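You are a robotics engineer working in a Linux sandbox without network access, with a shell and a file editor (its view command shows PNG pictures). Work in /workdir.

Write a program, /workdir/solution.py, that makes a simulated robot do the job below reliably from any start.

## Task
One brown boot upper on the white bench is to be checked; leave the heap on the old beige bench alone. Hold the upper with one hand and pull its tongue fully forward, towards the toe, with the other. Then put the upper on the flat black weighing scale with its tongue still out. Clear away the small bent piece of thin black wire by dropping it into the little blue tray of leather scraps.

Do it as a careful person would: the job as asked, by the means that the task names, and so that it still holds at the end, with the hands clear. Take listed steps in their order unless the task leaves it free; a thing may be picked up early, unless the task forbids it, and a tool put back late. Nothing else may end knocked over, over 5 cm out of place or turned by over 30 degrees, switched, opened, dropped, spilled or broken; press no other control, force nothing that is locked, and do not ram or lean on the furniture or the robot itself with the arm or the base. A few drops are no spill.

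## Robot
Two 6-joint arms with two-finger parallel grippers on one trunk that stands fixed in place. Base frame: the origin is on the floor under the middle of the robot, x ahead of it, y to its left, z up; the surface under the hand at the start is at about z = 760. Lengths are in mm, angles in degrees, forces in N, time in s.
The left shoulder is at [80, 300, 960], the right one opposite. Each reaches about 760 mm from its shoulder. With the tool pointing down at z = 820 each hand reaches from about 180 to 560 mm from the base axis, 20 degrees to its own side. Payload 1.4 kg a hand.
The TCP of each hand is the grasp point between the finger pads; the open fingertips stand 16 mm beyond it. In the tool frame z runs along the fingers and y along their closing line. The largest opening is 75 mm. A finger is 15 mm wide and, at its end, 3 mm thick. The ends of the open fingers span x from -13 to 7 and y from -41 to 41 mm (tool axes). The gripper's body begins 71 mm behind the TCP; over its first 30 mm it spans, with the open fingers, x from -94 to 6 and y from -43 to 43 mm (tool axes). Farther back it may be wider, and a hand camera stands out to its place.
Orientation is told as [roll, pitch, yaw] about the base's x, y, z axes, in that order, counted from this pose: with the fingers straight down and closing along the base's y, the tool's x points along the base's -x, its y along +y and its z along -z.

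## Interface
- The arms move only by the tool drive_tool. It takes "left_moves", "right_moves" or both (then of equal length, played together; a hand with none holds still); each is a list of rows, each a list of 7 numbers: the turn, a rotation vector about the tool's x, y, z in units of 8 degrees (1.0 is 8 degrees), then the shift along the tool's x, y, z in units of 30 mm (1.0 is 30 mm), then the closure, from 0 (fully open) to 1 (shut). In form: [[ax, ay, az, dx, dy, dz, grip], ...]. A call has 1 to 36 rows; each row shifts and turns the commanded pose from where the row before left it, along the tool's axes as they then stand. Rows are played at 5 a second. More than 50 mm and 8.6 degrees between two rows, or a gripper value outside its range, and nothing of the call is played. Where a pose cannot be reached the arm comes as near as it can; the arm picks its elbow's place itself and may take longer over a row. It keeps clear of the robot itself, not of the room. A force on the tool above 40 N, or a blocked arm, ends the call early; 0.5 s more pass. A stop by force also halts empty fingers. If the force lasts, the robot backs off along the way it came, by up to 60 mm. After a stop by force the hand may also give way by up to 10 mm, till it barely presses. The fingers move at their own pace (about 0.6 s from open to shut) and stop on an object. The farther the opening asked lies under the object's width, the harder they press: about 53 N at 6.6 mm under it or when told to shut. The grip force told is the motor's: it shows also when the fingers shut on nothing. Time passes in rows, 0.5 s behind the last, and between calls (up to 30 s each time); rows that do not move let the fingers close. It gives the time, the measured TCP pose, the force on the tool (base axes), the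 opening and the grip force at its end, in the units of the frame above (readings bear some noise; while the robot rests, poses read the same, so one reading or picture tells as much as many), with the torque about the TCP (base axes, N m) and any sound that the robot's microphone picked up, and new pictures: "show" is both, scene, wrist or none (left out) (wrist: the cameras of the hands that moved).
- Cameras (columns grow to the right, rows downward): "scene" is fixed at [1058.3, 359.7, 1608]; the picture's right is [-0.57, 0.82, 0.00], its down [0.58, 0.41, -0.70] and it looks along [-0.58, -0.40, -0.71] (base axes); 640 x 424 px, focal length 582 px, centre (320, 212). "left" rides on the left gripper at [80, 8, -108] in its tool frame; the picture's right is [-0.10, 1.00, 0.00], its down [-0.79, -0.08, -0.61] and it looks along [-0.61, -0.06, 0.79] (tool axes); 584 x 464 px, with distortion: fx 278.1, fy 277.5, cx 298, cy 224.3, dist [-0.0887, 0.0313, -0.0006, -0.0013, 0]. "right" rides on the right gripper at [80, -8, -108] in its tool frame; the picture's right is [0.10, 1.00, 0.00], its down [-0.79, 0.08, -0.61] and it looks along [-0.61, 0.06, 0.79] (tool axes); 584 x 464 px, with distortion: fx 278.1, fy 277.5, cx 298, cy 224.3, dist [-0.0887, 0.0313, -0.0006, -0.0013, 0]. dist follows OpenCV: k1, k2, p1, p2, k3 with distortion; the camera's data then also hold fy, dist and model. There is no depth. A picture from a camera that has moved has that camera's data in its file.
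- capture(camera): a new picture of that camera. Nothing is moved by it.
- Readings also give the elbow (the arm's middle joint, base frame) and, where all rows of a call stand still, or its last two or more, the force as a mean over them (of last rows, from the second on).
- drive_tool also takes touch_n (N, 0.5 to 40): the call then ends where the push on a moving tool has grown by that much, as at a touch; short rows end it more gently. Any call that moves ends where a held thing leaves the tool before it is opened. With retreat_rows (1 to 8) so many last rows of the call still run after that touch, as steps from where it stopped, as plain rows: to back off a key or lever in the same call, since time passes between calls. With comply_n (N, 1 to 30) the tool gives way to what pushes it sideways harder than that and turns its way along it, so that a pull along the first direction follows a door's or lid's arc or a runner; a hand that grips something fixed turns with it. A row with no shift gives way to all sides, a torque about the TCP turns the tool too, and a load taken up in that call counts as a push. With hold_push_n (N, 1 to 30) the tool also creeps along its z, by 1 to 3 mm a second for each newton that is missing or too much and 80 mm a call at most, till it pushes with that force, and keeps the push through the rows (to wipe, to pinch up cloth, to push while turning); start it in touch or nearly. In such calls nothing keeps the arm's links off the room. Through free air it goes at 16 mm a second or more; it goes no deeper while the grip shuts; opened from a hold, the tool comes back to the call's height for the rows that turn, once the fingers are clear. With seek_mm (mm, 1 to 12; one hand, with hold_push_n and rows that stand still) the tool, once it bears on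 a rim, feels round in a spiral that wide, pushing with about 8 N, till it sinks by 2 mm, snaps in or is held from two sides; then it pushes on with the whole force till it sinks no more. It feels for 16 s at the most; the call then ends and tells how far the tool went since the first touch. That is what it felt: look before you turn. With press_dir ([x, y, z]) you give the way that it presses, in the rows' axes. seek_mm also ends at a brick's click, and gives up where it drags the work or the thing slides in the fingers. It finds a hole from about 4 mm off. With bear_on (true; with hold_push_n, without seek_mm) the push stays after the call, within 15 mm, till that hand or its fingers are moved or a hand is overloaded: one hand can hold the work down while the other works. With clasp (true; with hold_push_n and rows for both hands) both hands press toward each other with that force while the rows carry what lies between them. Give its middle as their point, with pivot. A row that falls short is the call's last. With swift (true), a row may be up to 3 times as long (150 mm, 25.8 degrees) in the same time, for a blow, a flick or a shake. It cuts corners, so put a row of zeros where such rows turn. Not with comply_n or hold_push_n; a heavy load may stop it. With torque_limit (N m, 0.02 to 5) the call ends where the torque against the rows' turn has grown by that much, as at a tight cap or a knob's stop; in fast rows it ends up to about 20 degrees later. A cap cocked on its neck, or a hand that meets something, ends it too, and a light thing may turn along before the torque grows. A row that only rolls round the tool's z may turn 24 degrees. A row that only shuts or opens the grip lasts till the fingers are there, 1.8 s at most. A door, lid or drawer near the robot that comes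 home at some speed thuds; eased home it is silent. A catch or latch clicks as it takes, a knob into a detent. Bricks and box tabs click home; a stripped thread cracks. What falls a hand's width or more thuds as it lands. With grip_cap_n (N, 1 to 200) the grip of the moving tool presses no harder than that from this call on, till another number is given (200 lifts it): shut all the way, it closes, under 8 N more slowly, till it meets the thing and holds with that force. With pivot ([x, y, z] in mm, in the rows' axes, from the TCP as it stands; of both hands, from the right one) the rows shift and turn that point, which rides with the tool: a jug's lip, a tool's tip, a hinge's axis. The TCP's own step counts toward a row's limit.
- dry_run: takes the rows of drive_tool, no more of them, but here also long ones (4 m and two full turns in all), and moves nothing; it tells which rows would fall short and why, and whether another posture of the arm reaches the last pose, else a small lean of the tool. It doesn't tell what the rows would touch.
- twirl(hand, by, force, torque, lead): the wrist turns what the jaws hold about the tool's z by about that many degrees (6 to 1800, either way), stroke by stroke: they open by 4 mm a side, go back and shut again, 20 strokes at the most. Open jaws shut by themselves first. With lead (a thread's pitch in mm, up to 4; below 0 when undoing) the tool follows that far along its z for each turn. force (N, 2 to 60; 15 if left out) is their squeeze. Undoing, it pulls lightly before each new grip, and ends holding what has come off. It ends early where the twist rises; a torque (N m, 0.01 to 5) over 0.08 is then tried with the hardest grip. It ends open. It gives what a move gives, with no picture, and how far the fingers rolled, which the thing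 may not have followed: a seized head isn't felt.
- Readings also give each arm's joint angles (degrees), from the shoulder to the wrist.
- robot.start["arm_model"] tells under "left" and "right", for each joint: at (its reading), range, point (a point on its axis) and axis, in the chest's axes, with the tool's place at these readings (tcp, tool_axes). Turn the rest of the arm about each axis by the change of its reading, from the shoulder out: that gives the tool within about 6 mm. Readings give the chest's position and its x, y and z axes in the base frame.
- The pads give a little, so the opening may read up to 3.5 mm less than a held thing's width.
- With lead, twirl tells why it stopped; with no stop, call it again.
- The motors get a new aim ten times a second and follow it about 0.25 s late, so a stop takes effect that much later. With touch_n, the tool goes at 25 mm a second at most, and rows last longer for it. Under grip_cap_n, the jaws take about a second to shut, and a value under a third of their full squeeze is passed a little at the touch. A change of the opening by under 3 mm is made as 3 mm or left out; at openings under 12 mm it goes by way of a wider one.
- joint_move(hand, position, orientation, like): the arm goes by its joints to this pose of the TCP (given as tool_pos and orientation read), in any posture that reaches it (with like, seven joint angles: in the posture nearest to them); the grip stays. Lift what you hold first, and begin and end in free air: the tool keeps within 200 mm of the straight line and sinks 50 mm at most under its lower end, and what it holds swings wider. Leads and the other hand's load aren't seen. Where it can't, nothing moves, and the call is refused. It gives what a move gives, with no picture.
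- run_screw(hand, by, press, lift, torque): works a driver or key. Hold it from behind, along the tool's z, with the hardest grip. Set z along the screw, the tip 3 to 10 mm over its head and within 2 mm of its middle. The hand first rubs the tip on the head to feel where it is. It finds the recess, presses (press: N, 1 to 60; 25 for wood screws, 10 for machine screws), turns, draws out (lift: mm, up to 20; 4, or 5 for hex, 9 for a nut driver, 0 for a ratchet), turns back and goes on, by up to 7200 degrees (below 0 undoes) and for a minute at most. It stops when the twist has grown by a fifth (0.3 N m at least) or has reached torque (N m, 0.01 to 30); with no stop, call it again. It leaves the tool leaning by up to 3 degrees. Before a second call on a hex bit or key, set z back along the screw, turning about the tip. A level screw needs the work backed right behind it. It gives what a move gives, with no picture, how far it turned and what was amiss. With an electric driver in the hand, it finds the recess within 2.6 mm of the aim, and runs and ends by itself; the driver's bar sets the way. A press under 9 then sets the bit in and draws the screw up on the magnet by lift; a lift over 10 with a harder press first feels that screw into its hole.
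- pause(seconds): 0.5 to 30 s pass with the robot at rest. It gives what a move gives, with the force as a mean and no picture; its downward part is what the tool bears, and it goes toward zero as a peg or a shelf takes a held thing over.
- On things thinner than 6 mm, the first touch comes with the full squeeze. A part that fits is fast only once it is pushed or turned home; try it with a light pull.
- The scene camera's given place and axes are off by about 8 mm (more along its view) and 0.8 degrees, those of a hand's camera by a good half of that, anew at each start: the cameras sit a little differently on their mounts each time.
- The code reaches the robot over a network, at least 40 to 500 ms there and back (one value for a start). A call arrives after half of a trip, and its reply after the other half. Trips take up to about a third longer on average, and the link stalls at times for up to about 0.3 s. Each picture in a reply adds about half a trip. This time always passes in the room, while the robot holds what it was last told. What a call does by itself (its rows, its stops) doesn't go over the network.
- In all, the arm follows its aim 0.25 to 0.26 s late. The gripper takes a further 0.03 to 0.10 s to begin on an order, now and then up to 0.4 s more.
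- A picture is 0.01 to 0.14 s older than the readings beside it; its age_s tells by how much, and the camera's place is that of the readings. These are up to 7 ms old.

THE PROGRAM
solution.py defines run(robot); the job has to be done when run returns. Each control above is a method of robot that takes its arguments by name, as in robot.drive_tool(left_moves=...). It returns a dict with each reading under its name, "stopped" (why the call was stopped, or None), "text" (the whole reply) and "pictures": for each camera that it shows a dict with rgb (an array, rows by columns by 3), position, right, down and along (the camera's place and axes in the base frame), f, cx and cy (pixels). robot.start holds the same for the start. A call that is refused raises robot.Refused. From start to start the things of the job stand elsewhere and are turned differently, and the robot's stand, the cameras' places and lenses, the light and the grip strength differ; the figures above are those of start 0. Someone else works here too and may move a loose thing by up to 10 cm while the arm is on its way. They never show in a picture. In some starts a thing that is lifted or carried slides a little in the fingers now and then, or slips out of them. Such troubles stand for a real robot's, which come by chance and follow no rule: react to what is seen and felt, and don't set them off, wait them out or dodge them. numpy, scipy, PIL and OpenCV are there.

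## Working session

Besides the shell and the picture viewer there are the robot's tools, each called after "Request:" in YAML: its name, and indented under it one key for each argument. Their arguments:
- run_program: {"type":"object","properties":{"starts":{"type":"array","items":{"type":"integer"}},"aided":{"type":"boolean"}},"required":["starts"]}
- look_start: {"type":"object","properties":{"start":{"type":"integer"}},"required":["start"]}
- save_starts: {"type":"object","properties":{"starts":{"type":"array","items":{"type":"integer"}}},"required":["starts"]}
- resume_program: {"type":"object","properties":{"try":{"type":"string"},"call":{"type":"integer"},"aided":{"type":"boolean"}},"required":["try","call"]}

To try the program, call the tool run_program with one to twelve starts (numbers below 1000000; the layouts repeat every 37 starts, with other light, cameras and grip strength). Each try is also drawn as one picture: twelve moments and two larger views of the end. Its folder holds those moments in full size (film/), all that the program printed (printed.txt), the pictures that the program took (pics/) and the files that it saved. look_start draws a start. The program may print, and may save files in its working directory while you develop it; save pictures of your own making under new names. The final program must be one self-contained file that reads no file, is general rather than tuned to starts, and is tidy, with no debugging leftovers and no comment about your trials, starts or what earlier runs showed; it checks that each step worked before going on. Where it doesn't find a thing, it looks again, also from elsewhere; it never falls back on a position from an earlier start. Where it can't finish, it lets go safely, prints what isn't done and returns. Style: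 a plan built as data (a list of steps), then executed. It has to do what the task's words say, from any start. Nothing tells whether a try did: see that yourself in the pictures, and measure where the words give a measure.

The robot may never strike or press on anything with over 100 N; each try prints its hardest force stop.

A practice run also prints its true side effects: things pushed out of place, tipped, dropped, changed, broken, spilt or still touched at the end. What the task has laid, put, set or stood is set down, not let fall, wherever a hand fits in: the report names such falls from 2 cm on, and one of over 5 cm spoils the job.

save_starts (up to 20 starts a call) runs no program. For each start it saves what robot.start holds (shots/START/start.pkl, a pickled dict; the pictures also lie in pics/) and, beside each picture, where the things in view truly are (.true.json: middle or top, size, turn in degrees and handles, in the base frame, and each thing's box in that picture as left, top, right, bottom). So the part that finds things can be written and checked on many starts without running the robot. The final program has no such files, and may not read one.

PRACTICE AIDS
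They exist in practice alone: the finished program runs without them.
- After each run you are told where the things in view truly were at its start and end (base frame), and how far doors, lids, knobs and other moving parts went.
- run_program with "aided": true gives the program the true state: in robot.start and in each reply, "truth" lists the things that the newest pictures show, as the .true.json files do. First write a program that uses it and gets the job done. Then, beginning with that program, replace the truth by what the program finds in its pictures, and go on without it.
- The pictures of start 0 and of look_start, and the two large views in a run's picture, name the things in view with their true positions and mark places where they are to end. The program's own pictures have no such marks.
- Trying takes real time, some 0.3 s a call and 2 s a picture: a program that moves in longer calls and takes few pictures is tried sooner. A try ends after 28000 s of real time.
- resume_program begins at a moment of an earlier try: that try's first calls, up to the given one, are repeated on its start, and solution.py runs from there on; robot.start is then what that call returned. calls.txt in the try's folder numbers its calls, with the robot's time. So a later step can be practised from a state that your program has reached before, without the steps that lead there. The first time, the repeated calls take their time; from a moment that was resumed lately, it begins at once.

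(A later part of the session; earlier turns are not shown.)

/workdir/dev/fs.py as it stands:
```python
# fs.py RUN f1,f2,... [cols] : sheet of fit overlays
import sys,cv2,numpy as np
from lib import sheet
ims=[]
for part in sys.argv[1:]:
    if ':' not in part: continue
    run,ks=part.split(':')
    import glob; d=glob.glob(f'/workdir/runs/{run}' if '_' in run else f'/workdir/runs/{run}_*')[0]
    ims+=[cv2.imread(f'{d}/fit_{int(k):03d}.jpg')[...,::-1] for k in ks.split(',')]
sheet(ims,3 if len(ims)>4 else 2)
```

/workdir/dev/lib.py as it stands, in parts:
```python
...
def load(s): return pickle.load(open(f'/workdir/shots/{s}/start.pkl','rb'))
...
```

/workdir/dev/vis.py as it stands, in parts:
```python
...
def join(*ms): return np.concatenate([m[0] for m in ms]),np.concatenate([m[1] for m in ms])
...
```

Request:
run_program:
  starts: [224,192,193,194,195,196,197,198,199,200,201,203]

```text
start 224: the program ran to its end; ended at 230 s after 125 calls; force stops 0; side effects: none; picture: runs/030_start224/film.png
truly, at the start (base frame, mm): boot upper middle [571.0, 49.0, 827.0], turned -2.0 degrees; boot tongue middle [573.0, 48.0, 869.0], turned to -0.0 degrees (shut 0.0, open 75.0); kitchen scale pan top [518.0, 263.0, 778.0], turned -90.0 degrees; bent wire tie middle [540.0, -54.0, 774.0], turned -29.0 degrees; scrap tray middle [812.0, -110.0, 777.0], turned 56.0 degrees; strip of arrow stickers middle [363.0, -245.0, 764.0], its own corners [[348.0, -156.0, 760.0], [332.0, -330.0, 760.0], [375.0, -334.0, 771.0], [391.0, -159.0, 771.0]], 89% lying open; long white string middle [469.0, -386.0, 761.0]; kitchen scale tare button middle [414.0, 208.0, 779.0], slid to -0.0 (shut 0.0, open 2.0); mobile phone middle [444.0, -590.0, 765.0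], turned -88.0 degrees; kitchen scale middle [500.0, 263.0, 769.0], turned -90.0 degrees; white string scrap middle [791.0, -389.0, 762.0]
truly, at the end (base frame, mm): boot upper middle [526.0, 267.0, 845.0], turned -21.0 degrees; boot tongue middle [597.0, 238.0, 889.0], turned to 75.0 degrees (shut 0.0, open 75.0); kitchen scale pan top [518.0, 263.0, 778.0], turned -90.0 degrees; bent wire tie middle [813.0, -102.0, 777.0], turned 35.0 degrees; scrap tray middle [812.0, -110.0, 777.0], turned 56.0 degrees; strip of arrow stickers middle [363.0, -244.0, 764.0], its own corners [[344.0, -156.0, 760.0], [336.0, -330.0, 760.0], [379.0, -333.0, 771.0], [388.0, -158.0, 771.0]], 90% lying open; kitchen scale tare button middle [414.0, 208.0, 779.0], slid to -0.0 (shut 0.0, open 2.0); long white string middle [466.0, -383.0, 761.0]; kitchen scale middle [500.0, 263.0, 769.0], turned -90.0 degrees; mobile phone middle [444.0, -590.0, 765.0], turned -88.0 degrees; zero key middle [660.0, 333.0, 816.0], slid to -0.0 (shut 0.0, open 6.0); count key middle [660.0, 365.0, 816.0], slid to -0.0 (shut 0.0, open 6.0)
truly, parts that move: boot tongue turns from 0 (shut) to 75 (open) degrees: -0 at the start, -0 to 75 on the way, 75 at the end; kitchen scale tare button slides from 0 (shut) to 2 (open) mm: -0 at the start, -0 to -0 on the way, -0 at the end; zero key slides from 0 (shut) to 6 (open) mm: -0 at the start, -0 to -0 on the way, -0 at the end; count key slides from 0 (shut) to 6 (open) mm: -0 at the start, -0 to -0 on the way, -0 at the end; boot tongue turns from 0 (shut) to 75 (open) degrees: 75 at the start, 75 to 75 on the way, 75 at the end; boot tongue turns from -50 (shut) to 20 (open) degrees: -0 at the start, -0 to -0 on the way, -0 at the end
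All steps are done and checked.

start 192: the program ran to its end; ended at 2226 s after 908 calls; force stops 0; side effects: scrap tray was pushed out of place; picture: runs/030_start192/film.png
truly, at the start (base frame, mm): boot upper middle [664.0, 33.0, 827.0], turned 3.0 degrees; boot tongue middle [667.0, 32.0, 869.0], turned to -0.0 degrees (shut 0.0, open 75.0); kitchen scale pan top [547.0, 210.0, 778.0], turned -90.0 degrees; bent wire tie middle [602.0, -127.0, 774.0], turned -121.0 degrees; scrap tray middle [800.0, -252.0, 777.0], turned -128.0 degrees; zero key middle [510.0, 333.0, 816.0], slid to -0.0 (shut 0.0, open 6.0); count key middle [510.0, 365.0, 816.0], slid to -0.0 (shut 0.0, open 6.0); long white string middle [319.0, -386.0, 761.0]; kitchen scale tare button middle [443.0, 155.0, 779.0], slid to -0.0 (shut 0.0, open 2.0); kitchen scale middle [529.0, 210.0, 769.0], turned -90.0 degrees; strip of arrow stickers middle [213.0, -245.0, 764.0], its own corners [[198.0, -156.0, 760.0], [182.0, -330.0, 760.0], [225.0, -334.0, 771.0], [241.0, -159.0, 771.0]], 89% lying open; white string scrap middle [641.0, -389.0, 762.0]; leather offcut middle [771.0, -231.0, 765.0], turned -129.0 degrees; leather offcut middle [786.0, -252.0, 765.0], turned -127.0 degrees; leather offcut middle [809.0, -260.0, 765.0], turned -137.0 degrees; leather offcut middle [823.0, -282.0, 765.0], turned -121.0 degrees
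truly, at the end (base frame, mm): boot upper middle [631.0, -232.0, 827.0], turned -50.0 degrees; boot tongue middle [678.0, -292.0, 871.0], turned to 75.0 degrees (shut 0.0, open 75.0); kitchen scale pan top [547.0, 210.0, 778.0], turned -90.0 degrees; bent wire tie middle [642.0, -100.0, 771.0], turned -145.0 degrees; scrap tray middle [844.0, -280.0, 777.0], turned -120.0 degrees; long white string middle [319.0, -386.0, 761.0]; strip of arrow stickers middle [213.0, -245.0, 764.0], its own corners [[198.0, -156.0, 760.0], [182.0, -330.0, 760.0], [225.0, -334.0, 771.0], [241.0, -159.0, 771.0]], 89% lying open; zero key middle [510.0, 333.0, 816.0], slid to -0.0 (shut 0.0, open 6.0); count key middle [510.0, 365.0, 816.0], slid to -0.0 (shut 0.0, open 6.0); kitchen scale tare button middle [443.0, 155.0, 779.0], slid to -0.0 (shut 0.0, open 2.0); mobile phone middle [294.0, -590.0, 765.0], turned -88.0 degrees; kitchen scale middle [529.0, 210.0, 769.0], turned -90.0 degrees; white string scrap middle [641.0, -389.0, 762.0]
truly, parts that move: boot tongue turns from 0 (shut) to 75 (open) degrees: -0 at the start, -0 to 75 on the way, 75 at the end; zero key slides from 0 (shut) to 6 (open) mm: -0 at the start, -0 to -0 on the way, -0 at the end; count key slides from 0 (shut) to 6 (open) mm: -0 at the start, -0 to -0 on the way, -0 at the end; kitchen scale tare button slides from 0 (shut) to 2 (open) mm: -0 at the start, -0 to -0 on the way, -0 at the end
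Setback in 'put the upper on the scale': the left hand did not get to its place.
Setback in 'bring the upper within the left hand's reach': the right hand does not see the boot where it was.
Setback in 'bring the upper within the left hand's reach': the right hand does not see the boot where it was.
Setback in 'bring the upper within the left hand's reach': the right hand does not see the boot where it was.
Setback in 'bring the upper within the left hand's reach': the right hand does not see the boot where it was.
Setback in 'put the upper on the scale': the left hand did not get to its place.
Setback in 'hold the upper': the left hand does not see the boot where it was.
Setback in 'put the upper on the scale': the left hand did not get to its place.
Setback in 'put the upper on the scale': the left hand did not get to its place.
Setback in 'bring the upper within the left hand's reach': the right hand does not see the boot where it was.
Setback in 'put the upper on the scale': the left hand did not get to its place.
Setback in 'put the upper on the scale': the left hand did not get to its place.
Setback in 'put the upper on the scale': the left hand did not get to its place.
Setback in 'put the upper on the scale': the left hand did not get to its place.
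Setback in 'pick up the wire': the right hand does not see the wire where it was.
Setback in 'pick up the wire': the right hand does not see the wire where it was.
Setback in 'pick up the wire': the right hand does not see the wire where it was.
Setback in 'pick up the wire': the right hand does not see the wire where it was.
Setback in 'pick up the wire': the right hand does not see the wire where it was.
Setback in 'pick up the wire': the right hand does not see the wire where it was.
Setback in 'pick up the wire': the right hand does not see the wire where it was.
Setback in 'pick up the wire': the right hand does not see the wire where it was.
Not done: put the upper on the scale; leave it there with its tongue out; pick up the wire; drop the wire into the tray.

start 193: the program ran to its end; ended at 317 s after 143 calls; force stops 0; side effects: none; picture: runs/030_start193/film.png
truly, at the start (base frame, mm): boot upper middle [568.0, -128.0, 827.0], turned 71.0 degrees; boot tongue middle [570.0, -126.0, 869.0], turned to -0.0 degrees (shut 0.0, open 75.0); kitchen scale pan top [536.0, 160.0, 778.0], turned -90.0 degrees; bent wire tie middle [409.0, -240.0, 774.0], turned 171.0 degrees; scrap tray middle [803.0, -272.0, 777.0], turned 76.0 degrees; strip of arrow stickers middle [263.0, -295.0, 764.0], its own corners [[248.0, -206.0, 760.0], [232.0, -380.0, 760.0], [275.0, -384.0, 771.0], [291.0, -210.0, 771.0]], 89% lying open; zero key middle [560.0, 283.0, 816.0], slid to -0.0 (shut 0.0, open 6.0); count key middle [560.0, 315.0, 816.0], slid to -0.0 (shut 0.0, open 6.0); kitchen scale tare button middle [432.0, 105.0, 779.0], slid to -0.0 (shut 0.0, open 2.0); kitchen scale middle [518.0, 160.0, 769.0], turned -90.0 degrees; long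 white string middle [369.0, -436.0, 761.0]
truly, at the end (base frame, mm): boot upper middle [548.0, 154.0, 845.0], turned -20.0 degrees; boot tongue middle [619.0, 127.0, 889.0], turned to 75.0 degrees (shut 0.0, open 75.0); kitchen scale pan top [536.0, 160.0, 778.0], turned -90.0 degrees; bent wire tie middle [827.0, -271.0, 777.0], turned 168.0 degrees; scrap tray middle [803.0, -272.0, 777.0], turned 76.0 degrees; strip of arrow stickers middle [263.0, -295.0, 764.0], its own corners [[248.0, -206.0, 760.0], [232.0, -380.0, 760.0], [275.0, -384.0, 771.0], [291.0, -210.0, 771.0]], 89% lying open; long white string middle [369.0, -436.0, 761.0]; kitchen scale tare button middle [432.0, 105.0, 779.0], slid to -0.0 (shut 0.0, open 2.0); kitchen scale middle [518.0, 160.0, 769.0], turned -90.0 degrees; mobile phone middle [344.0, -640.0, 765.0], turned -88.0 degrees
truly, parts that move: boot tongue turns from 0 (shut) to 75 (open) degrees: -0 at the start, -0 to 75 on the way, 75 at the end; zero key slides from 0 (shut) to 6 (open) mm: -0 at the start, -0 to -0 on the way, -0 at the end; count key slides from 0 (shut) to 6 (open) mm: -0 at the start, -0 to -0 on the way, -0 at the end; kitchen scale tare button slides from 0 (shut) to 2 (open) mm: -0 at the start, -0 to -0 on the way, -0 at the end
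All steps are done and checked.

start 194: the program ran to its end; ended at 202 s after 123 calls; force stops 0; side effects: none; picture: runs/030_start194/film.png
truly, at the start (base frame, mm): boot upper middle [467.0, 34.0, 827.0], turned -1.0 degrees; boot tongue middle [469.0, 33.0, 869.0], turned to -0.0 degrees (shut 0.0, open 75.0); kitchen scale pan top [534.0, 210.0, 778.0], turned -90.0 degrees; bent wire tie middle [557.0, -147.0, 774.0], turned -117.0 degrees; scrap tray middle [666.0, -216.0, 777.0], turned 100.0 degrees; long white string middle [419.0, -386.0, 761.0]; strip of arrow stickers middle [313.0, -245.0, 764.0], its own corners [[298.0, -156.0, 760.0], [282.0, -330.0, 760.0], [325.0, -334.0, 771.0], [341.0, -159.0, 771.0]], 89% lying open; leather offcut middle [628.0, -214.0, 765.0], turned 107.0 degrees; leather offcut middle [654.0, -217.0, 765.0], turned 91.0 degrees; kitchen scale tare button middle [430.0, 155.0, 779.0], slid to -0.0 (shut 0.0, open 2.0); mobile phone middle [394.0, -590.0, 765.0], turned -88.0 degrees; leather offcut middle [676.0, -205.0, 765.0], turned 101.0 degrees; leather offcut middle [701.0, -209.0, 765.0], turned 99.0 degrees; white string scrap middle [741.0, -389.0, 762.0]; kitchen scale middle [516.0, 210.0, 769.0], turned -90.0 degrees
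truly, at the end (base frame, mm): boot upper middle [546.0, 205.0, 845.0], turned -21.0 degrees; boot tongue middle [617.0, 177.0, 889.0], turned to 75.0 degrees (shut 0.0, open 75.0); kitchen scale pan top [534.0, 210.0, 778.0], turned -90.0 degrees; bent wire tie middle [689.0, -207.0, 777.0], turned 167.0 degrees; scrap tray middle [666.0, -216.0, 777.0], turned 100.0 degrees; strip of arrow stickers middle [313.0, -245.0, 764.0], its own corners [[298.0, -156.0, 760.0], [282.0, -330.0, 760.0], [325.0, -334.0, 771.0], [341.0, -159.0, 771.0]], 89% lying open; long white string middle [419.0, -386.0, 761.0]; kitchen scale tare button middle [430.0, 155.0, 779.0], slid to -0.0 (shut 0.0, open 2.0); kitchen scale middle [516.0, 210.0, 769.0], turned -90.0 degrees; mobile phone middle [394.0, -590.0, 765.0], turned -88.0 degrees; zero key middle [610.0, 333.0, 816.0], slid to -0.0 (shut 0.0, open 6.0); count key middle [610.0, 365.0, 816.0], slid to -0.0 (shut 0.0, open 6.0)
truly, parts that move: boot tongue turns from 0 (shut) to 75 (open) degrees: -0 at the start, -0 to 75 on the way, 75 at the end; kitchen scale tare button slides from 0 (shut) to 2 (open) mm: -0 at the start, -0 to -0 on the way, -0 at the end; zero key slides from 0 (shut) to 6 (open) mm: -0 at the start, -0 to -0 on the way, -0 at the end; count key slides from 0 (shut) to 6 (open) mm: -0 at the start, -0 to -0 on the way, -0 at the end
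All steps are done and checked.

start 195: the program ran to its end; ended at 219 s after 117 calls; force stops 0; side effects: none; picture: runs/030_start195/film.png
truly, at the start (base frame, mm): boot upper middle [471.0, 41.0, 827.0], turned -2.0 degrees; boot tongue middle [473.0, 40.0, 869.0], turned to -0.0 degrees (shut 0.0, open 75.0); kitchen scale pan top [418.0, 255.0, 778.0], turned -90.0 degrees; bent wire tie middle [352.0, -54.0, 774.0], turned -12.0 degrees; scrap tray middle [684.0, -152.0, 777.0], turned 151.0 degrees; long white string middle [369.0, -386.0, 761.0]; strip of arrow stickers middle [263.0, -245.0, 764.0], its own corners [[248.0, -156.0, 760.0], [232.0, -330.0, 760.0], [275.0, -334.0, 771.0], [291.0, -159.0, 771.0]], 89% lying open; kitchen scale tare button middle [314.0, 200.0, 779.0], slid to -0.0 (shut 0.0, open 2.0); leather offcut middle [659.0, -180.0, 765.0], turned 159.0 degrees; mobile phone middle [344.0, -590.0, 765.0], turned -88.0 degrees; kitchen scale middle [400.0, 255.0, 769.0], turned -90.0 degrees; white string scrap middle [691.0, -389.0, 762.0]; leather offcut middle [677.0, -162.0, 765.0], turned 142.0 degrees; leather offcut middle [682.0, -138.0, 765.0], turned 153.0 degrees; leather offcut middle [700.0, -120.0, 765.0], turned 151.0 degrees; zero key middle [560.0, 333.0, 816.0], slid to -0.0 (shut 0.0, open 6.0)
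truly, at the end (base frame, mm): boot upper middle [427.0, 256.0, 845.0], turned -19.0 degrees; boot tongue middle [499.0, 230.0, 889.0], turned to 75.0 degrees (shut 0.0, open 75.0); kitchen scale pan top [418.0, 255.0, 778.0], turned -90.0 degrees; bent wire tie middle [694.0, -137.0, 777.0], turned 19.0 degrees; scrap tray middle [684.0, -152.0, 777.0], turned 151.0 degrees; strip of arrow stickers middle [263.0, -245.0, 764.0], its own corners [[248.0, -156.0, 760.0], [232.0, -330.0, 760.0], [275.0, -334.0, 771.0], [291.0, -159.0, 771.0]], 89% lying open; long white string middle [369.0, -386.0, 761.0]; kitchen scale tare button middle [314.0, 200.0, 779.0], slid to -0.0 (shut 0.0, open 2.0); kitchen scale middle [400.0, 255.0, 769.0], turned -90.0 degrees; zero key middle [560.0, 333.0, 816.0], slid to -0.0 (shut 0.0, open 6.0); count key middle [560.0, 365.0, 816.0], slid to -0.0 (shut 0.0, open 6.0); mobile phone middle [344.0, -590.0, 765.0], turned -88.0 degrees; boot upper middle [359.0, -777.0, 915.0], turned -50.0 degrees
truly, parts that move: boot tongue turns from 0 (shut) to 75 (open) degrees: -0 at the start, -0 to 75 on the way, 75 at the end; kitchen scale tare button slides from 0 (shut) to 2 (open) mm: -0 at the start, -0 to -0 on the way, -0 at the end; zero key slides from 0 (shut) to 6 (open) mm: -0 at the start, -0 to -0 on the way, -0 at the end; count key slides from 0 (shut) to 6 (open) mm: -0 at the start, -0 to -0 on the way, -0 at the end
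All steps are done and checked.

start 196: the program ran to its end; ended at 284 s after 164 calls; force stops 0; side effects: none; picture: runs/030_start196/film.png
truly, at the start (base frame, mm): boot upper middle [688.0, 9.0, 827.0], turned 15.0 degrees; boot tongue middle [691.0, 9.0, 869.0], turned to -0.0 degrees (shut 0.0, open 75.0); kitchen scale pan top [555.0, 210.0, 778.0], turned -90.0 degrees; bent wire tie middle [483.0, -169.0, 774.0], turned 179.0 degrees; scrap tray middle [785.0, -190.0, 777.0], turned 148.0 degrees; strip of arrow stickers middle [263.0, -245.0, 764.0], its own corners [[248.0, -156.0, 760.0], [232.0, -330.0, 760.0], [275.0, -334.0, 771.0], [291.0, -159.0, 771.0]], 89% lying open; kitchen scale tare button middle [451.0, 155.0, 779.0], slid to -0.0 (shut 0.0, open 2.0); kitchen scale middle [537.0, 210.0, 769.0], turned -90.0 degrees; long white string middle [369.0, -386.0, 761.0]; zero key middle [560.0, 333.0, 816.0], slid to -0.0 (shut 0.0, open 6.0)
truly, at the end (base frame, mm): boot upper middle [569.0, 205.0, 845.0], turned -21.0 degrees; boot tongue middle [639.0, 177.0, 889.0], turned to 75.0 degrees (shut 0.0, open 75.0); kitchen scale pan top [555.0, 210.0, 778.0], turned -90.0 degrees; bent wire tie middle [802.0, -202.0, 777.0], turned 177.0 degrees; scrap tray middle [785.0, -190.0, 777.0], turned 148.0 degrees; strip of arrow stickers middle [263.0, -245.0, 764.0], its own corners [[248.0, -156.0, 760.0], [232.0, -330.0, 760.0], [275.0, -334.0, 771.0], [291.0, -159.0, 771.0]], 89% lying open; long white string middle [369.0, -386.0, 761.0]; kitchen scale tare button middle [451.0, 155.0, 779.0], slid to -0.0 (shut 0.0, open 2.0); zero key middle [560.0, 333.0, 816.0], slid to -0.0 (shut 0.0, open 6.0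); count key middle [560.0, 365.0, 816.0], slid to -0.0 (shut 0.0, open 6.0); mobile phone middle [344.0, -590.0, 765.0], turned -88.0 degrees; kitchen scale middle [537.0, 210.0, 769.0], turned -90.0 degrees; boot upper middle [359.0, -777.0, 915.0], turned -50.0 degrees
truly, parts that move: boot tongue turns from 0 (shut) to 75 (open) degrees: -0 at the start, -0 to 75 on the way, 75 at the end; kitchen scale tare button slides from 0 (shut) to 2 (open) mm: -0 at the start, -0 to -0 on the way, -0 at the end; zero key slides from 0 (shut) to 6 (open) mm: -0 at the start, -0 to -0 on the way, -0 at the end; count key slides from 0 (shut) to 6 (open) mm: -0 at the start, -0 to -0 on the way, -0 at the end
Setback in 'bring the upper within the left hand's reach': the upper slides in the fingers.
All steps are done and checked.

start 197: the program ran to its end; ended at 247 s after 121 calls; force stops 0; side effects: none; picture: runs/030_start197/film.png
truly, at the start (base frame, mm): boot upper middle [494.0, 14.0, 827.0], turned 5.0 degrees; boot tongue middle [497.0, 13.0, 869.0], turned to -0.0 degrees (shut 0.0, open 75.0); kitchen scale pan top [418.0, 246.0, 778.0], turned -90.0 degrees; bent wire tie middle [410.0, -160.0, 774.0], turned -58.0 degrees; scrap tray middle [551.0, -189.0, 777.0], turned -175.0 degrees; kitchen scale tare button middle [314.0, 191.0, 779.0], slid to -0.0 (shut 0.0, open 2.0); kitchen scale middle [400.0, 246.0, 769.0], turned -90.0 degrees; strip of arrow stickers middle [263.0, -245.0, 764.0], its own corners [[248.0, -156.0, 760.0], [232.0, -330.0, 760.0], [275.0, -334.0, 771.0], [291.0, -159.0, 771.0]], 89% lying open; zero key middle [560.0, 333.0, 816.0], slid to -0.0 (shut 0.0, open 6.0); count key middle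 [560.0, 365.0, 816.0], slid to -0.0 (shut 0.0, open 6.0); leather offcut middle [541.0, -178.0, 765.0], turned -174.0 degrees; leather offcut middle [546.0, -154.0, 765.0], turned -175.0 degrees; long white string middle [369.0, -386.0, 761.0]; leather offcut middle [551.0, -201.0, 765.0], turned 176.0 degrees; leather offcut middle [546.0, -226.0, 765.0], turned -167.0 degrees
truly, at the end (base frame, mm): boot upper middle [417.0, 255.0, 845.0], turned -19.0 degrees; boot tongue middle [489.0, 230.0, 889.0], turned to 75.0 degrees (shut 0.0, open 75.0); bent wire tie middle [563.0, -204.0, 778.0], turned 6.0 degrees; scrap tray middle [551.0, -189.0, 777.0], turned -175.0 degrees; strip of arrow stickers middle [263.0, -245.0, 764.0], its own corners [[248.0, -156.0, 760.0], [232.0, -330.0, 760.0], [275.0, -334.0, 771.0], [291.0, -159.0, 771.0]], 89% lying open; long white string middle [369.0, -386.0, 761.0]; kitchen scale tare button middle [314.0, 191.0, 779.0], slid to -0.0 (shut 0.0, open 2.0); kitchen scale middle [400.0, 246.0, 769.0], turned -90.0 degrees; zero key middle [560.0, 333.0, 816.0], slid to -0.0 (shut 0.0, open 6.0); count key middle [560.0, 365.0, 816.0], slid to -0.0 (shut 0.0, open 6.0); mobile phone middle [344.0, -590.0, 765.0], turned -88.0 degrees; leather offcut middle [546.0, -226.0, 765.0], turned -167.0 degrees; leather offcut middle [551.0, -201.0, 765.0], turned 176.0 degrees; leather offcut middle [541.0, -178.0, 765.0], turned -174.0 degrees; leather offcut middle [546.0, -154.0, 765.0], turned -175.0 degrees
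truly, parts that move: boot tongue turns from 0 (shut) to 75 (open) degrees: -0 at the start, -0 to 75 on the way, 75 at the end; kitchen scale tare button slides from 0 (shut) to 2 (open) mm: -0 at the start, -0 to -0 on the way, -0 at the end; zero key slides from 0 (shut) to 6 (open) mm: -0 at the start, -0 to -0 on the way, -0 at the end; count key slides from 0 (shut) to 6 (open) mm: -0 at the start, -0 to -0 on the way, -0 at the end
All steps are done and checked.

start 198: the program ran to its end; ended at 352 s after 174 calls; force stops 0; side effects: none; picture: runs/030_start198/film.png
truly, at the start (base frame, mm): boot upper middle [543.0, -102.0, 827.0], turned -177.0 degrees; boot tongue middle [540.0, -101.0, 869.0], turned to -0.0 degrees (shut 0.0, open 75.0); kitchen scale pan top [549.0, 160.0, 778.0], turned -90.0 degrees; bent wire tie middle [634.0, -252.0, 774.0], turned -121.0 degrees; scrap tray middle [759.0, -318.0, 777.0], turned 171.0 degrees; strip of arrow stickers middle [363.0, -295.0, 764.0], its own corners [[348.0, -206.0, 760.0], [332.0, -380.0, 760.0], [375.0, -384.0, 771.0], [391.0, -210.0, 771.0]], 89% lying open; kitchen scale tare button middle [445.0, 105.0, 779.0], slid to -0.0 (shut 0.0, open 2.0); kitchen scale middle [531.0, 160.0, 769.0], turned -90.0 degrees; long white string middle [469.0, -436.0, 761.0]; count key middle [660.0, 315.0, 816.0], slid to -0.0 (shut 0.0, open 6.0); zero key middle [660.0, 283.0, 816.0], slid to -0.0 (shut 0.0, open 6.0)
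truly, at the end (base frame, mm): boot upper middle [559.0, 160.0, 845.0], turned -20.0 degrees; boot tongue middle [631.0, 133.0, 889.0], turned to 75.0 degrees (shut 0.0, open 75.0); kitchen scale pan top [549.0, 160.0, 778.0], turned -90.0 degrees; bent wire tie middle [776.0, -323.0, 777.0], turned -172.0 degrees; scrap tray middle [759.0, -318.0, 777.0], turned 171.0 degrees; strip of arrow stickers middle [360.0, -295.0, 764.0], its own corners [[341.0, -206.0, 760.0], [334.0, -381.0, 760.0], [377.0, -383.0, 771.0], [384.0, -208.0, 771.0]], 89% lying open; long white string middle [469.0, -436.0, 761.0]; kitchen scale tare button middle [445.0, 105.0, 779.0], slid to -0.0 (shut 0.0, open 2.0); kitchen scale middle [531.0, 160.0, 769.0], turned -90.0 degrees; mobile phone middle [444.0, -641.0, 765.0], turned -88.0 degrees; count key middle [660.0, 315.0, 816.0], slid to -0.0 (shut 0.0, open 6.0); zero key middle [660.0, 283.0, 816.0], slid to -0.0 (shut 0.0, open 6.0)
truly, parts that move: boot tongue turns from 0 (shut) to 75 (open) degrees: -0 at the start, -0 to 75 on the way, 75 at the end; kitchen scale tare button slides from 0 (shut) to 2 (open) mm: -0 at the start, -0 to -0 on the way, -0 at the end; count key slides from 0 (shut) to 6 (open) mm: -0 at the start, -0 to -0 on the way, -0 at the end; zero key slides from 0 (shut) to 6 (open) mm: -0 at the start, -0 to -0 on the way, -0 at the end
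All steps are done and checked.

start 199: the program ran to its end; ended at 212 s after 123 calls; force stops 0; side effects: none; picture: runs/030_start199/film.png
truly, at the start (base frame, mm): boot upper middle [661.0, -80.0, 827.0], turned -5.0 degrees; boot tongue middle [663.0, -82.0, 869.0], turned to -0.0 degrees (shut 0.0, open 75.0); kitchen scale pan top [497.0, 160.0, 778.0], turned -90.0 degrees; bent wire tie middle [426.0, -173.0, 774.0], turned 16.0 degrees; scrap tray middle [596.0, -264.0, 777.0], turned -148.0 degrees; strip of arrow stickers middle [263.0, -295.0, 764.0], its own corners [[248.0, -206.0, 760.0], [232.0, -380.0, 760.0], [275.0, -384.0, 771.0], [291.0, -210.0, 771.0]], 89% lying open; kitchen scale tare button middle [393.0, 105.0, 779.0], slid to -0.0 (shut 0.0, open 2.0); count key middle [560.0, 315.0, 816.0], slid to -0.0 (shut 0.0, open 6.0); zero key middle [560.0, 283.0, 816.0], slid to -0.0 (shut 0.0, open 6.0); kitchen scale middle [479.0, 160.0, 769.0], turned -90.0 degrees; long white string middle [369.0, -436.0, 761.0]; leather offcut middle [576.0, -235.0, 765.0], turned -148.0 degrees; leather offcut middle [582.0, -259.0, 765.0], turned -146.0 degrees; leather offcut middle [602.0, -275.0, 765.0], turned -157.0 degrees; leather offcut middle [608.0, -300.0, 765.0], turned -140.0 degrees
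truly, at the end (base frame, mm): boot upper middle [508.0, 151.0, 845.0], turned -21.0 degrees; boot tongue middle [579.0, 123.0, 889.0], turned to 75.0 degrees (shut 0.0, open 75.0); kitchen scale pan top [497.0, 160.0, 778.0], turned -90.0 degrees; bent wire tie middle [603.0, -271.0, 778.0], turned -1.0 degrees; scrap tray middle [596.0, -264.0, 777.0], turned -148.0 degrees; strip of arrow stickers middle [263.0, -295.0, 764.0], its own corners [[248.0, -206.0, 760.0], [232.0, -380.0, 760.0], [275.0, -384.0, 771.0], [291.0, -210.0, 771.0]], 89% lying open; long white string middle [369.0, -436.0, 761.0]; count key middle [560.0, 315.0, 816.0], slid to -0.0 (shut 0.0, open 6.0); zero key middle [560.0, 283.0, 816.0], slid to -0.0 (shut 0.0, open 6.0); kitchen scale tare button middle [393.0, 105.0, 779.0], slid to -0.0 (shut 0.0, open 2.0); kitchen scale middle [479.0, 160.0, 769.0], turned -90.0 degrees; mobile phone middle [344.0, -640.0, 765.0], turned -88.0 degrees; leather offcut middle [582.0, -259.0, 765.0], turned -146.0 degrees; leather offcut middle [576.0, -235.0, 765.0], turned -148.0 degrees; leather offcut middle [602.0, -275.0, 765.0], turned -157.0 degrees; leather offcut middle [608.0, -300.0, 765.0], turned -140.0 degrees
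truly, parts that move: boot tongue turns from 0 (shut) to 75 (open) degrees: -0 at the start, -0 to 75 on the way, 75 at the end; kitchen scale tare button slides from 0 (shut) to 2 (open) mm: -0 at the start, -0 to -0 on the way, -0 at the end; count key slides from 0 (shut) to 6 (open) mm: -0 at the start, -0 to -0 on the way, -0 at the end; zero key slides from 0 (shut) to 6 (open) mm: -0 at the start, -0 to -0 on the way, -0 at the end
All steps are done and checked.

start 200: the program ran to its end; ended at 437 s after 208 calls; force stops 0; side effects: none; picture: runs/030_start200/film.png
truly, at the start (base frame, mm): boot upper middle [582.0, 103.0, 827.0], turned 7.0 degrees; boot tongue middle [585.0, 102.0, 869.0], turned to -0.0 degrees (shut 0.0, open 75.0); kitchen scale pan top [468.0, 319.0, 778.0], turned -90.0 degrees; bent wire tie middle [466.0, -38.0, 774.0], turned -58.0 degrees; scrap tray middle [597.0, -63.0, 777.0], turned -2.0 degrees; long white string middle [419.0, -336.0, 761.0]; strip of arrow stickers middle [313.0, -195.0, 764.0], its own corners [[298.0, -106.0, 760.0], [282.0, -280.0, 760.0], [325.0, -284.0, 771.0], [341.0, -109.0, 771.0]], 89% lying open; mobile phone middle [394.0, -540.0, 765.0], turned -88.0 degrees; kitchen scale tare button middle [364.0, 264.0, 779.0], slid to -0.0 (shut 0.0, open 2.0); leather offcut middle [597.0, -98.0, 765.0], turned -3.0 degrees; leather offcut middle [605.0, -75.0, 765.0], turned -1.0 degrees; kitchen scale middle [450.0, 319.0, 769.0], turned -90.0 degrees; leather offcut middle [598.0, -51.0, 765.0], turned -12.0 degrees; leather offcut middle [607.0, -27.0, 765.0], turned 5.0 degrees; white string scrap middle [741.0, -339.0, 762.0]; zero key middle [610.0, 383.0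, 816.0], slid to -0.0 (shut 0.0, open 6.0)
truly, at the end (base frame, mm): boot upper middle [471.0, 324.0, 845.0], turned -19.0 degrees; boot tongue middle [543.0, 298.0, 889.0], turned to 75.0 degrees (shut 0.0, open 75.0); kitchen scale pan top [468.0, 319.0, 778.0], turned -90.0 degrees; bent wire tie middle [601.0, -54.0, 777.0], turned 24.0 degrees; scrap tray middle [597.0, -63.0, 777.0], turned -2.0 degrees; kitchen scale tare button middle [364.0, 264.0, 779.0], slid to -0.0 (shut 0.0, open 2.0); long white string middle [419.0, -336.0, 761.0]; strip of arrow stickers middle [313.0, -195.0, 764.0], its own corners [[298.0, -106.0, 760.0], [282.0, -280.0, 760.0], [325.0, -284.0, 771.0], [341.0, -109.0, 771.0]], 89% lying open; kitchen scale middle [450.0, 319.0, 769.0], turned -90.0 degrees; mobile phone middle [394.0, -540.0, 765.0], turned -88.0 degrees; zero key middle [610.0, 383.0, 816.0], slid to -0.0 (shut 0.0, open 6.0); count key middle [610.0, 415.0, 816.0], slid to -0.0 (shut 0.0, open 6.0); boot upper middle [409.0, -727.0, 915.0], turned -50.0 degrees
truly, parts that move: boot tongue turns from 0 (shut) to 75 (open) degrees: -0 at the start, -0 to 75 on the way, 75 at the end; kitchen scale tare button slides from 0 (shut) to 2 (open) mm: -0 at the start, -0 to -0 on the way, -0 at the end; zero key slides from 0 (shut) to 6 (open) mm: -0 at the start, -0 to -0 on the way, -0 at the end; count key slides from 0 (shut) to 6 (open) mm: -0 at the start, -0 to -0 on the way, -0 at the end
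Setback in 'stand it in the right hand's reach': the check fails.
Setback in 'pick up the wire': the right hand missed the wire.
All steps are done and checked.

start 201: the program ran to its end; ended at 273 s after 157 calls; force stops 0; side effects: none; picture: runs/030_start201/film.png
truly, at the start (base frame, mm): boot upper middle [591.0, 8.0, 827.0], turned 169.0 degrees; boot tongue middle [589.0, 10.0, 869.0], turned to -0.0 degrees (shut 0.0, open 75.0); kitchen scale pan top [469.0, 210.0, 778.0], turned -90.0 degrees; bent wire tie middle [550.0, -208.0, 774.0], turned -13.0 degrees; scrap tray middle [706.0, -246.0, 777.0], turned 5.0 degrees; strip of arrow stickers middle [263.0, -245.0, 764.0], its own corners [[248.0, -156.0, 760.0], [232.0, -330.0, 760.0], [275.0, -334.0, 771.0], [291.0, -160.0, 771.0]], 89% lying open; kitchen scale tare button middle [365.0, 155.0, 779.0], slid to -0.0 (shut 0.0, open 2.0); kitchen scale middle [451.0, 210.0, 769.0], turned -90.0 degrees; long white string middle [369.0, -386.0, 761.0]; zero key middle [560.0, 333.0, 816.0], slid to -0.0 (shut 0.0, open 6.0)
truly, at the end (base frame, mm): boot upper middle [473.0, 212.0, 845.0], turned -20.0 degrees; boot tongue middle [544.0, 185.0, 889.0], turned to 75.0 degrees (shut 0.0, open 75.0); kitchen scale pan top [469.0, 210.0, 778.0], turned -90.0 degrees; bent wire tie middle [713.0, -238.0, 777.0], turned -1.0 degrees; scrap tray middle [706.0, -246.0, 777.0], turned 5.0 degrees; strip of arrow stickers middle [263.0, -245.0, 764.0], its own corners [[248.0, -156.0, 760.0], [232.0, -330.0, 760.0], [275.0, -334.0, 771.0], [291.0, -160.0, 771.0]], 89% lying open; long white string middle [369.0, -386.0, 761.0]; kitchen scale tare button middle [365.0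, 155.0, 779.0], slid to -0.0 (shut 0.0, open 2.0); kitchen scale middle [451.0, 210.0, 769.0], turned -90.0 degrees; zero key middle [560.0, 333.0, 816.0], slid to -0.0 (shut 0.0, open 6.0); count key middle [560.0, 365.0, 816.0], slid to -0.0 (shut 0.0, open 6.0); mobile phone middle [344.0, -590.0, 765.0], turned -88.0 degrees
truly, parts that move: boot tongue turns from 0 (shut) to 75 (open) degrees: -0 at the start, -0 to 75 on the way, 75 at the end; kitchen scale tare button slides from 0 (shut) to 2 (open) mm: -0 at the start, -0 to -0 on the way, -0 at the end; zero key slides from 0 (shut) to 6 (open) mm: -0 at the start, -0 to -0 on the way, -0 at the end; count key slides from 0 (shut) to 6 (open) mm: -0 at the start, -0 to -0 on the way, -0 at the end
All steps are done and checked.

start 203: the program ran to its end; ended at 298 s after 148 calls; force stops 0; side effects: none; picture: runs/030_start203/film.png
truly, at the start (base frame, mm): boot upper middle [541.0, -18.0, 827.0], turned 179.0 degrees; boot tongue middle [539.0, -17.0, 869.0], turned to -0.0 degrees (shut 0.0, open 75.0); kitchen scale pan top [468.0, 201.0, 778.0], turned -90.0 degrees; bent wire tie middle [410.0, -199.0, 774.0], turned 79.0 degrees; scrap tray middle [694.0, -167.0, 777.0], turned -54.0 degrees; kitchen scale tare button middle [364.0, 146.0, 779.0], slid to -0.0 (shut 0.0, open 2.0); strip of arrow stickers middle [313.0, -295.0, 764.0], its own corners [[298.0, -206.0, 760.0], [282.0, -380.0, 760.0], [325.0, -384.0, 771.0], [341.0, -210.0, 771.0]], 89% lying open; kitchen scale middle [450.0, 201.0, 769.0], turned -90.0 degrees; long white string middle [419.0, -436.0, 761.0]
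truly, at the end (base frame, mm): boot upper middle [475.0, 201.0, 845.0], turned -21.0 degrees; boot tongue middle [546.0, 172.0, 889.0], turned to 75.0 degrees (shut 0.0, open 75.0); bent wire tie middle [713.0, -157.0, 777.0], turned 11.0 degrees; scrap tray middle [694.0, -167.0, 777.0], turned -54.0 degrees; strip of arrow stickers middle [313.0, -295.0, 764.0], its own corners [[298.0, -206.0, 760.0], [282.0, -380.0, 760.0], [325.0, -384.0, 771.0], [341.0, -210.0, 771.0]], 89% lying open; long white string middle [419.0, -436.0, 761.0]; kitchen scale tare button middle [364.0, 146.0, 779.0], slid to -0.0 (shut 0.0, open 2.0); kitchen scale middle [450.0, 201.0, 769.0], turned -90.0 degrees; count key middle [610.0, 315.0, 816.0], slid to -0.0 (shut 0.0, open 6.0); zero key middle [610.0, 283.0, 816.0], slid to -0.0 (shut 0.0, open 6.0); mobile phone middle [394.0, -641.0, 765.0], turned -88.0 degrees
truly, parts that move: boot tongue turns from 0 (shut) to 75 (open) degrees: -0 at the start, -0 to 75 on the way, 75 at the end; kitchen scale tare button slides from 0 (shut) to 2 (open) mm: -0 at the start, -0 to -0 on the way, -0 at the end; zero key slides from 0 (shut) to 6 (open) mm: -0 at the start, -0 to -0 on the way, -0 at the end; count key slides from 0 (shut) to 6 (open) mm: -0 at the start, -0 to -0 on the way, -0 at the end
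All steps are done and checked.
```

```bash
cd /workdir; grep -v "^   c" runs/030_start192/log.txt | head -20 | cut -c1-150; echo ...; awk '/^weigh_upper/{p=1} p' runs/030_start192/log.txt | head -70 | cut -c1-170
```

```text
survey
  f0 boot/scene q0.73 [654 20 2 1] b[1.7 0.0 -0.0]   
  f1 scale/scene q0.41 NO [495 212 -159 -0] b[1.7 0.0 -0.0]   
  f2 tray/scene q0.55 [792 -258 -128 0] b[1.7 0.0 -0.0]   
  f3 wire/scene q0.99 [596 -141 -121 0] b[1.7 0.0 -0.0]   
  f4 scale/left q0.24 NO [490 258 28 -0] b[-9.1 0.4 1.5]   [-3 1 2]
  f5 scale/right q0.56 [789 -372 -89 -0] b[-0.1 -0.0 0.0]   [-3 2 0]
  f6 scale/scene q0.16 NO [779 -383 -89 -0] b[1.7 0.0 -0.0]   
  f7 tray/scene q0.55 [792 -257 -128 0] b[1.7 0.0 -0.0]   
  f8 wire/scene q0.99 [596 -141 -121 0] b[1.7 0.0 -0.0]   
hold_upper
take_upper left [-72 32 115] z[0.84 0.13 -0.52]
  f9 boot/left q0.71 [669 43 7 2] b[-1.8 4.7 1.3]   
  f10 boot/scene q0.73 [654 20 2 1] b[1.7 0.0 -0.0]   
  f11 boot/left q0.61 [666 40 7 2] b[-3.2 5.1 1.5]   
  f12 boot/left q0.44 [668 37 7 6] b[-2.9 5.9 2.5]   
shut_on boot left
  f13 boot/scene q0.74 [665 41 -1 5] b[1.7 -0.4 1.5] h2  
present_tongue
carry_upper [420 -20 -20]
...
weigh_upper
  f28 scale/scene q0.10 NO [783 -371 -92 -0] b[1.7 0.0 -0.0]   
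  f29 tray/scene q0.55 [806 -234 -128 0] b[1.7 0.0 -0.0]   
carry_upper [789 -390 -109]
   c70 t127 n3 l[357 18 889][4 -58 -13] F[2 -1 -5] w8.4 m24   
  f30 boot/scene q0.80 [423 -18 -19 74] b[1.7 -0.1 -1.4] h9  
   c72 t129 n2 l[364 5 911][4 -59 -12] F[0 1 -4] w8.4 m37   
  f31 boot/scene q0.78 [430 -31 -20 74] b[1.7 0.4 -0.9] h31  
   c74 t133 n9 l[451 -56 951][5 -61 -17] F[-4 3 -4] w8.4 m30   
  f32 boot/scene q0.84 [513 -99 -24 74] b[1.7 0.2 1.1] h70  
   c76 t137 n12 l[560 -128 950][8 -61 -34] F[-11 9 -4] w8.4 m6   
  f33 boot/scene q0.85 [605 -183 -38 74] b[1.7 -0.6 1.6] h69  
   c78 t140 n12 l[591 -154 940][6 -60 -40] F[-7 6 -2] w8.4 m-3   
  f34 boot/scene q0.86 [628 -210 -45 74] b[1.7 -0.2 0.5] h60  
   c80 t142 n24 l[593 -155 945][6 -60 -40] F[-5 3 0] w8.4 m-4   
  f35 boot/scene q0.85 [629 -212 -45 74] b[1.7 -0.2 0.5] h64  
   c82 t144 n32 l[593 -156 947][6 -60 -40] F[-1 1 -2] w8.4 m-4   
   c83 t145 n32 l[594 -156 946][5 -60 -40] F[-1 1 -0] w8.4 m-4   
!! Setback the left hand did not get to its place
recover
   c84 t148 n8 l[598 -159 919][5 -61 -40] F[11 -10 -1] w8.4 m-3 {'hold_push_n': 3}  
   c85 t150 n8 l[601 -165 913][5 -63 -40] F[8 -7 -0] w8.4 m-3 {'hold_push_n': 3}  
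let_go
   c86 t152 n3 l[602 -165 914][5 -63 -40] F[0 -1 1] w40.3 m-3 {'grip_cap_n': 200}  
   c87 t154 n10 l[509 -98 976][4 -58 -40] F[1 -1 -1] w40.3 m16   
   c88 t159 n20 l[279 342 1017][-6 -12 1] F[5 -0 3] w40.3 m13   
   c89 t160 n1 l[277 341 1013][-6 -12 1] F[2 2 2] w40.3 m14   
  f36 boot/scene q0.33 NO [636 -212 -47 73] b[1.7 0.0 -0.0]   
  f37 tray/scene q0.49 [807 -241 53 0] b[1.7 0.0 -0.0]   
  f38 wire/scene q0.59 NO [645 -77 -97 -1] b[1.7 0.0 0.0]   
  f39 boot/left q0.36 NO [664 -199 -56 78] b[4.1 1.7 0.2]   
  f40 wire/left q0.00 NO [610 -118 -121 0] b[-2.9 5.9 2.5]   
  f41 boot/right q0.47 [665 -248 -50 76] b[-0.7 -0.7 1.9]   
  f42 wire/right q0.47 NO [304 -374 98 5] b[6.4 -1.8 -0.1]   
   c93 t184 n8 r[320 -170 1033][0 -27 10] F[3 -1 2] w55.0 m27   
   c94 t185 n1 r[321 -169 1030][0 -27 10] F[1 -1 1] w55.0 m28   
  f43 wire/right q0.57 NO [714 -63 -12 -4] b[8.9 -0.5 1.8]   
  f44 wire/scene q0.61 NO [645 -77 -97 2] b[1.7 0.0 0.0]   
   c97 t200 n8 r[334 -76 1042][-0 -13 29] F[-4 -4 -4] w55.0 m7   
   c98 t201 n1 r[332 -74 1041][-0 -12 30] F[-3 -3 -2] w55.0 m6   
  f45 wire/right q0.43 NO [658 -90 -122 -1] b[3.5 -0.8 0.7]   
  f46 wire/scene q0.60 NO [645 -77 -97 0] b[1.7 0.0 0.0]   
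   c101 t216 n8 r[502 -227 1016][1 -36 0] F[9 3 3] w55.0 m19   
   c102 t217 n1 r[500 -230 1019][0 -37 0] F[1 1 0] w55.0 m20   
  f47 wire/right q0.52 NO [677 -321 -73 -1] b[-6.8 1.3 0.3]   
  f48 wire/scene q0.62 NO [645 -77 -97 3] b[1.7 -0.0 -0.0]   
   c105 t230 n9 r[281 -340 1012][1 -13 -1] F[2 -1 3] w55.0 m16   
   c106 t231 n1 r[279 -340 1010][1 -12 -0] F[0 1 2] w55.0 m16   
   c107 t233 n8 l[320 168 1034][-6 -28 -7] F[3 0 3] w40.3 m30   
   c108 t234 n1 l[319 169 1031][-6 -28 -7] F[2 -2 2] w40.3 m30   
  f49 wire/left q0.61 NO [598 -86 -181 -6] b[-6.1 2.3 -1.7]   
  f50 wire/scene q0.61 NO [645 -77 -97 1] b[1.7 0.0 -0.0]   
   c111 t248 n8 l[345 67 1045][-4 -16 -28] F[-6 6 -4] w40.3 m10   
   c112 t249 n1 l[344 64 1042][-4 -15 -29] F[1 1 0] w40.3 m10   
  f51 wire/left q0.46 NO [541 -89 46 2] b[4.9 5.1 2.6]   
  f52 wire/scene q0.58 NO [645 -77 -97 -1] b[1.7 -0.0 -0.0]   
   c115 t263 n9 l[502 228 1017][-7 -36 3] F[7 -1 4] w40.3 m20   
   c116 t264 n1 l[500 228 1022][-8 -37 4] F[4 -0 1] w40.3 m21   
  f53 wire/left q0.60 NO [662 -93 -142 -2] b[18.9 5.2 1.2]   
  f54 wire/scene q0.60 NO [645 -77 -97 -1] b[1.7 0.0 -0.0]   
   c119 t277 n10 l[278 339 1017][-6 -14 2] F[5 0 4] w40.3 m14   
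   c120 t278 n1 l[278 341 1014][-6 -13 1] F[0 -0 2] w40.3 m14   
fetch_upper
take_upper right [-72 32 115] z[0.88 0.13 -0.46]
   c121 t285 n16 r[525 -134 978][11 -51 -55] F[-5 -4 -2] w55.0 m12   
   c122 t286 n1 r[529 -133 978][13 -52 -57] F[-4 -4 -1] w55.0 m12   
   c123 t288 n3 r[529 -133 978][13 -52 -57] F[-2 -3 -1] w40.1 m12 {'grip_cap_n': 200}  
  f55 boot/right q0.22 NO [609 -202 -50 75] b[12.5 -0.6 2.0]   
!! Setback the right hand does not see the boot where it was
recover
```

View /workdir/runs/030_start192/film.png

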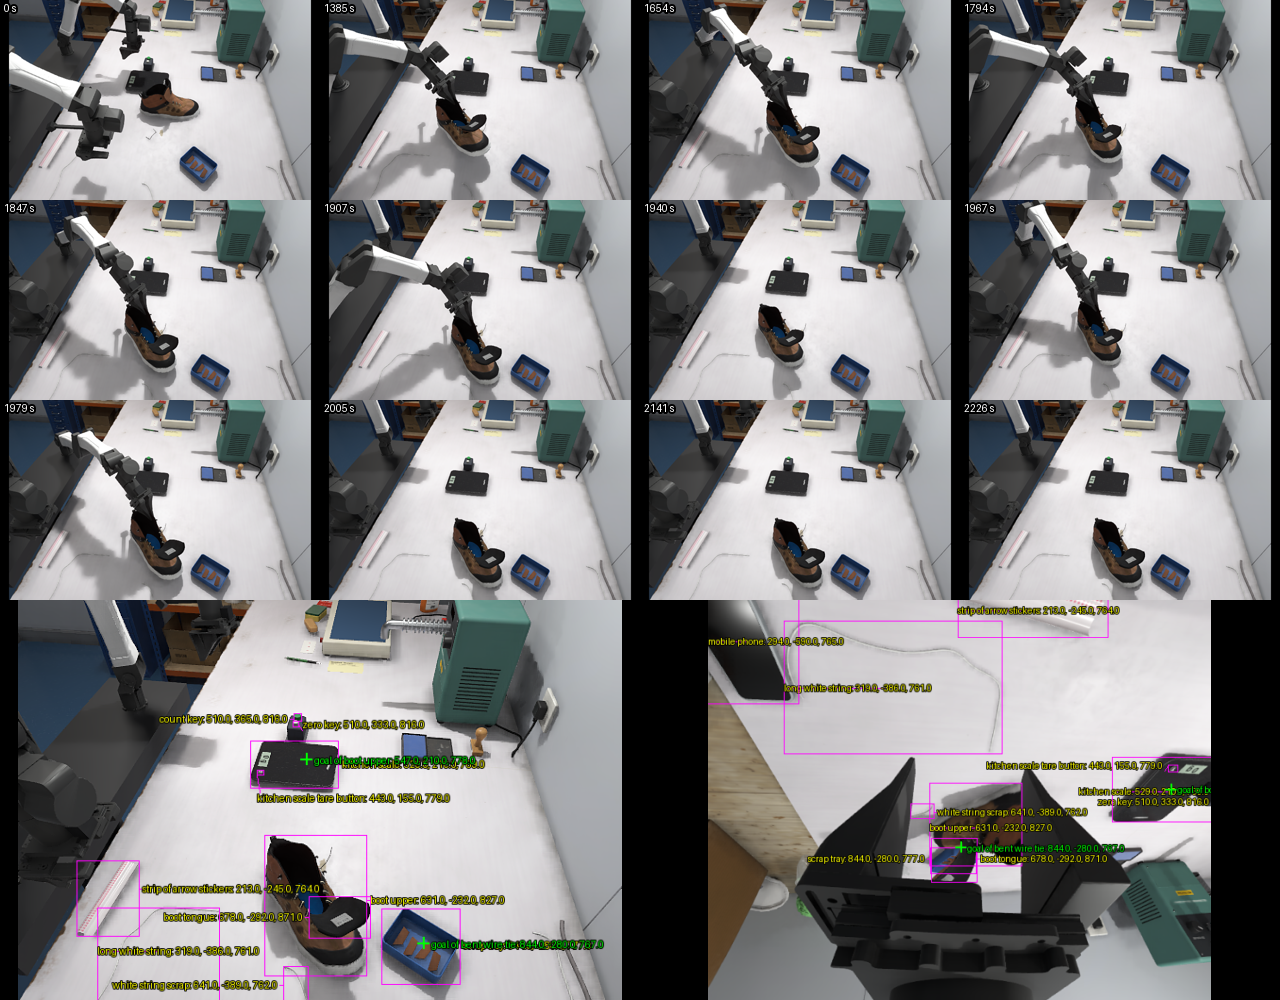

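```bash
cd /workdir/dev; python fs.py 030_start192:1,4,5,6,44,45; python - <<'E'
import glob,pickle,numpy as np
np.set_printoptions(precision=0,suppress=True,linewidth=170)
for d in sorted(glob.glob('/workdir/runs/02[4-9]*')+glob.glob('/workdir/runs/03*')):
    try: F=pickle.load(open(d+'/fits.pkl','rb'))
    except Exception: continue
    t=[f for f in F if f['name']=='scale'][:7]
    if min(f['q'] for f in t)<0.66: print(d[-12:],' '.join(f"{f['cam'][0]}{'*' if f['doubt'][0]>500 else ''}{f['q']:.2f}{'' if f['ok'] else 'NO'}{f['guess'][:3]}" for f in t))
E
```

```text
024_start111 s*0.66[ 487.  218. -179.] s0.67[ 487.  219. -179.] s0.49[ 478.  227. -179.]
024_start118 s*0.60[ 532.  177. -180.] s0.60[ 532.  177. -181.] s0.71[ 533.  216. -180.]
024_start119 s*0.73[510. 168.   1.] s0.71[509. 168.   1.] s0.52[516. 160.   0.]
024_start122 s*0.59[541. 195.  -1.] s0.65[544. 194.  -0.] s0.69[539. 197.   0.]
024_start135 s*0.51NO[ 546.  195. -179.] l*0.80[528. 192.   0.] s0.67[548. 196.   1.] s0.49[520. 211.   1.]
025_start133 s*0.65[540. 218. 180.] s0.65[540. 218. 180.] s0.68[549. 201. 180.]
025_start136 s*0.63[492. 199.  -0.] s0.63[492. 199.  -0.] s0.66[503. 209.  -0.]
025_start137 s*0.66[502. 217.  -1.] s0.56[502. 217.  -0.] s0.61[516. 221.  -0.]
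026_start140 s*0.67[582. 156. 180.] s0.66[582. 158. 179.] s0.59[586. 166. 180.]
026_start141 s*0.66[ 534.  217. -181.] s0.65[ 534.  217. -180.] s0.65[ 527.  224. -183.]
027_start127 s*0.33NO[502. 167. 157.] l*0.25NO[513. 278. -96.] r*0.42NO[959. 517.  15.] r*0.43NO[575. 260. -20.] s*0.37NO[502. 166. 156.] r*0.52NO[1090.  329.  -62.] s*0.37NO[502. 167. 156.]
028_start140 s*0.67[582. 156. 180.] s0.67[582. 157. 179.] s0.66[582. 164. 180.]
029_start188 s*0.70[561. 158.   1.] s0.67[560. 159.   0.] s0.64[566. 156.   0.]
029_start189 s*0.65[487. 317. 180.] s0.65[487. 317. 180.] s0.65[502. 302. 180.]
029_start190 s*0.61[410. 237. 180.] s0.62[410. 237. 180.] s0.73[400. 246. 180.]
029_start216 s*0.66[567. 206.   0.] s0.66[567. 206.   0.] s0.71[573. 208.  -0.]
030_start192 s*0.41NO[ 495.  212. -159.] l*0.24NO[490. 258.  28.] r*0.56[ 789. -372.  -89.] s0.16NO[ 779. -383.  -89.] s0.10NO[ 783. -371.  -92.] s0.15NO[ 792. -374.  -89.] s0.13NO[ 789. -383.  -84.]
030_start193 s*0.63[536. 162. 180.] s0.62[536. 165. 179.] s0.58[518. 161. 179.]
030_start194 s*0.66[533. 239.  -1.] s0.66[533. 238.  -1.] s0.69[512. 201.  -2.]
030_start198 s*0.65[520. 175.  -1.] s0.61[520. 175.  -1.] s0.62[536. 177.  -1.]
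030_start199 s*0.66[475. 159.   1.] s0.66[475. 159.   1.] s0.77[471. 143.   1.]
030_start224 s*0.65[ 492.  273. -180.] s0.65[ 492.  273. -180.] s0.65[ 501.  262. -180.]
```

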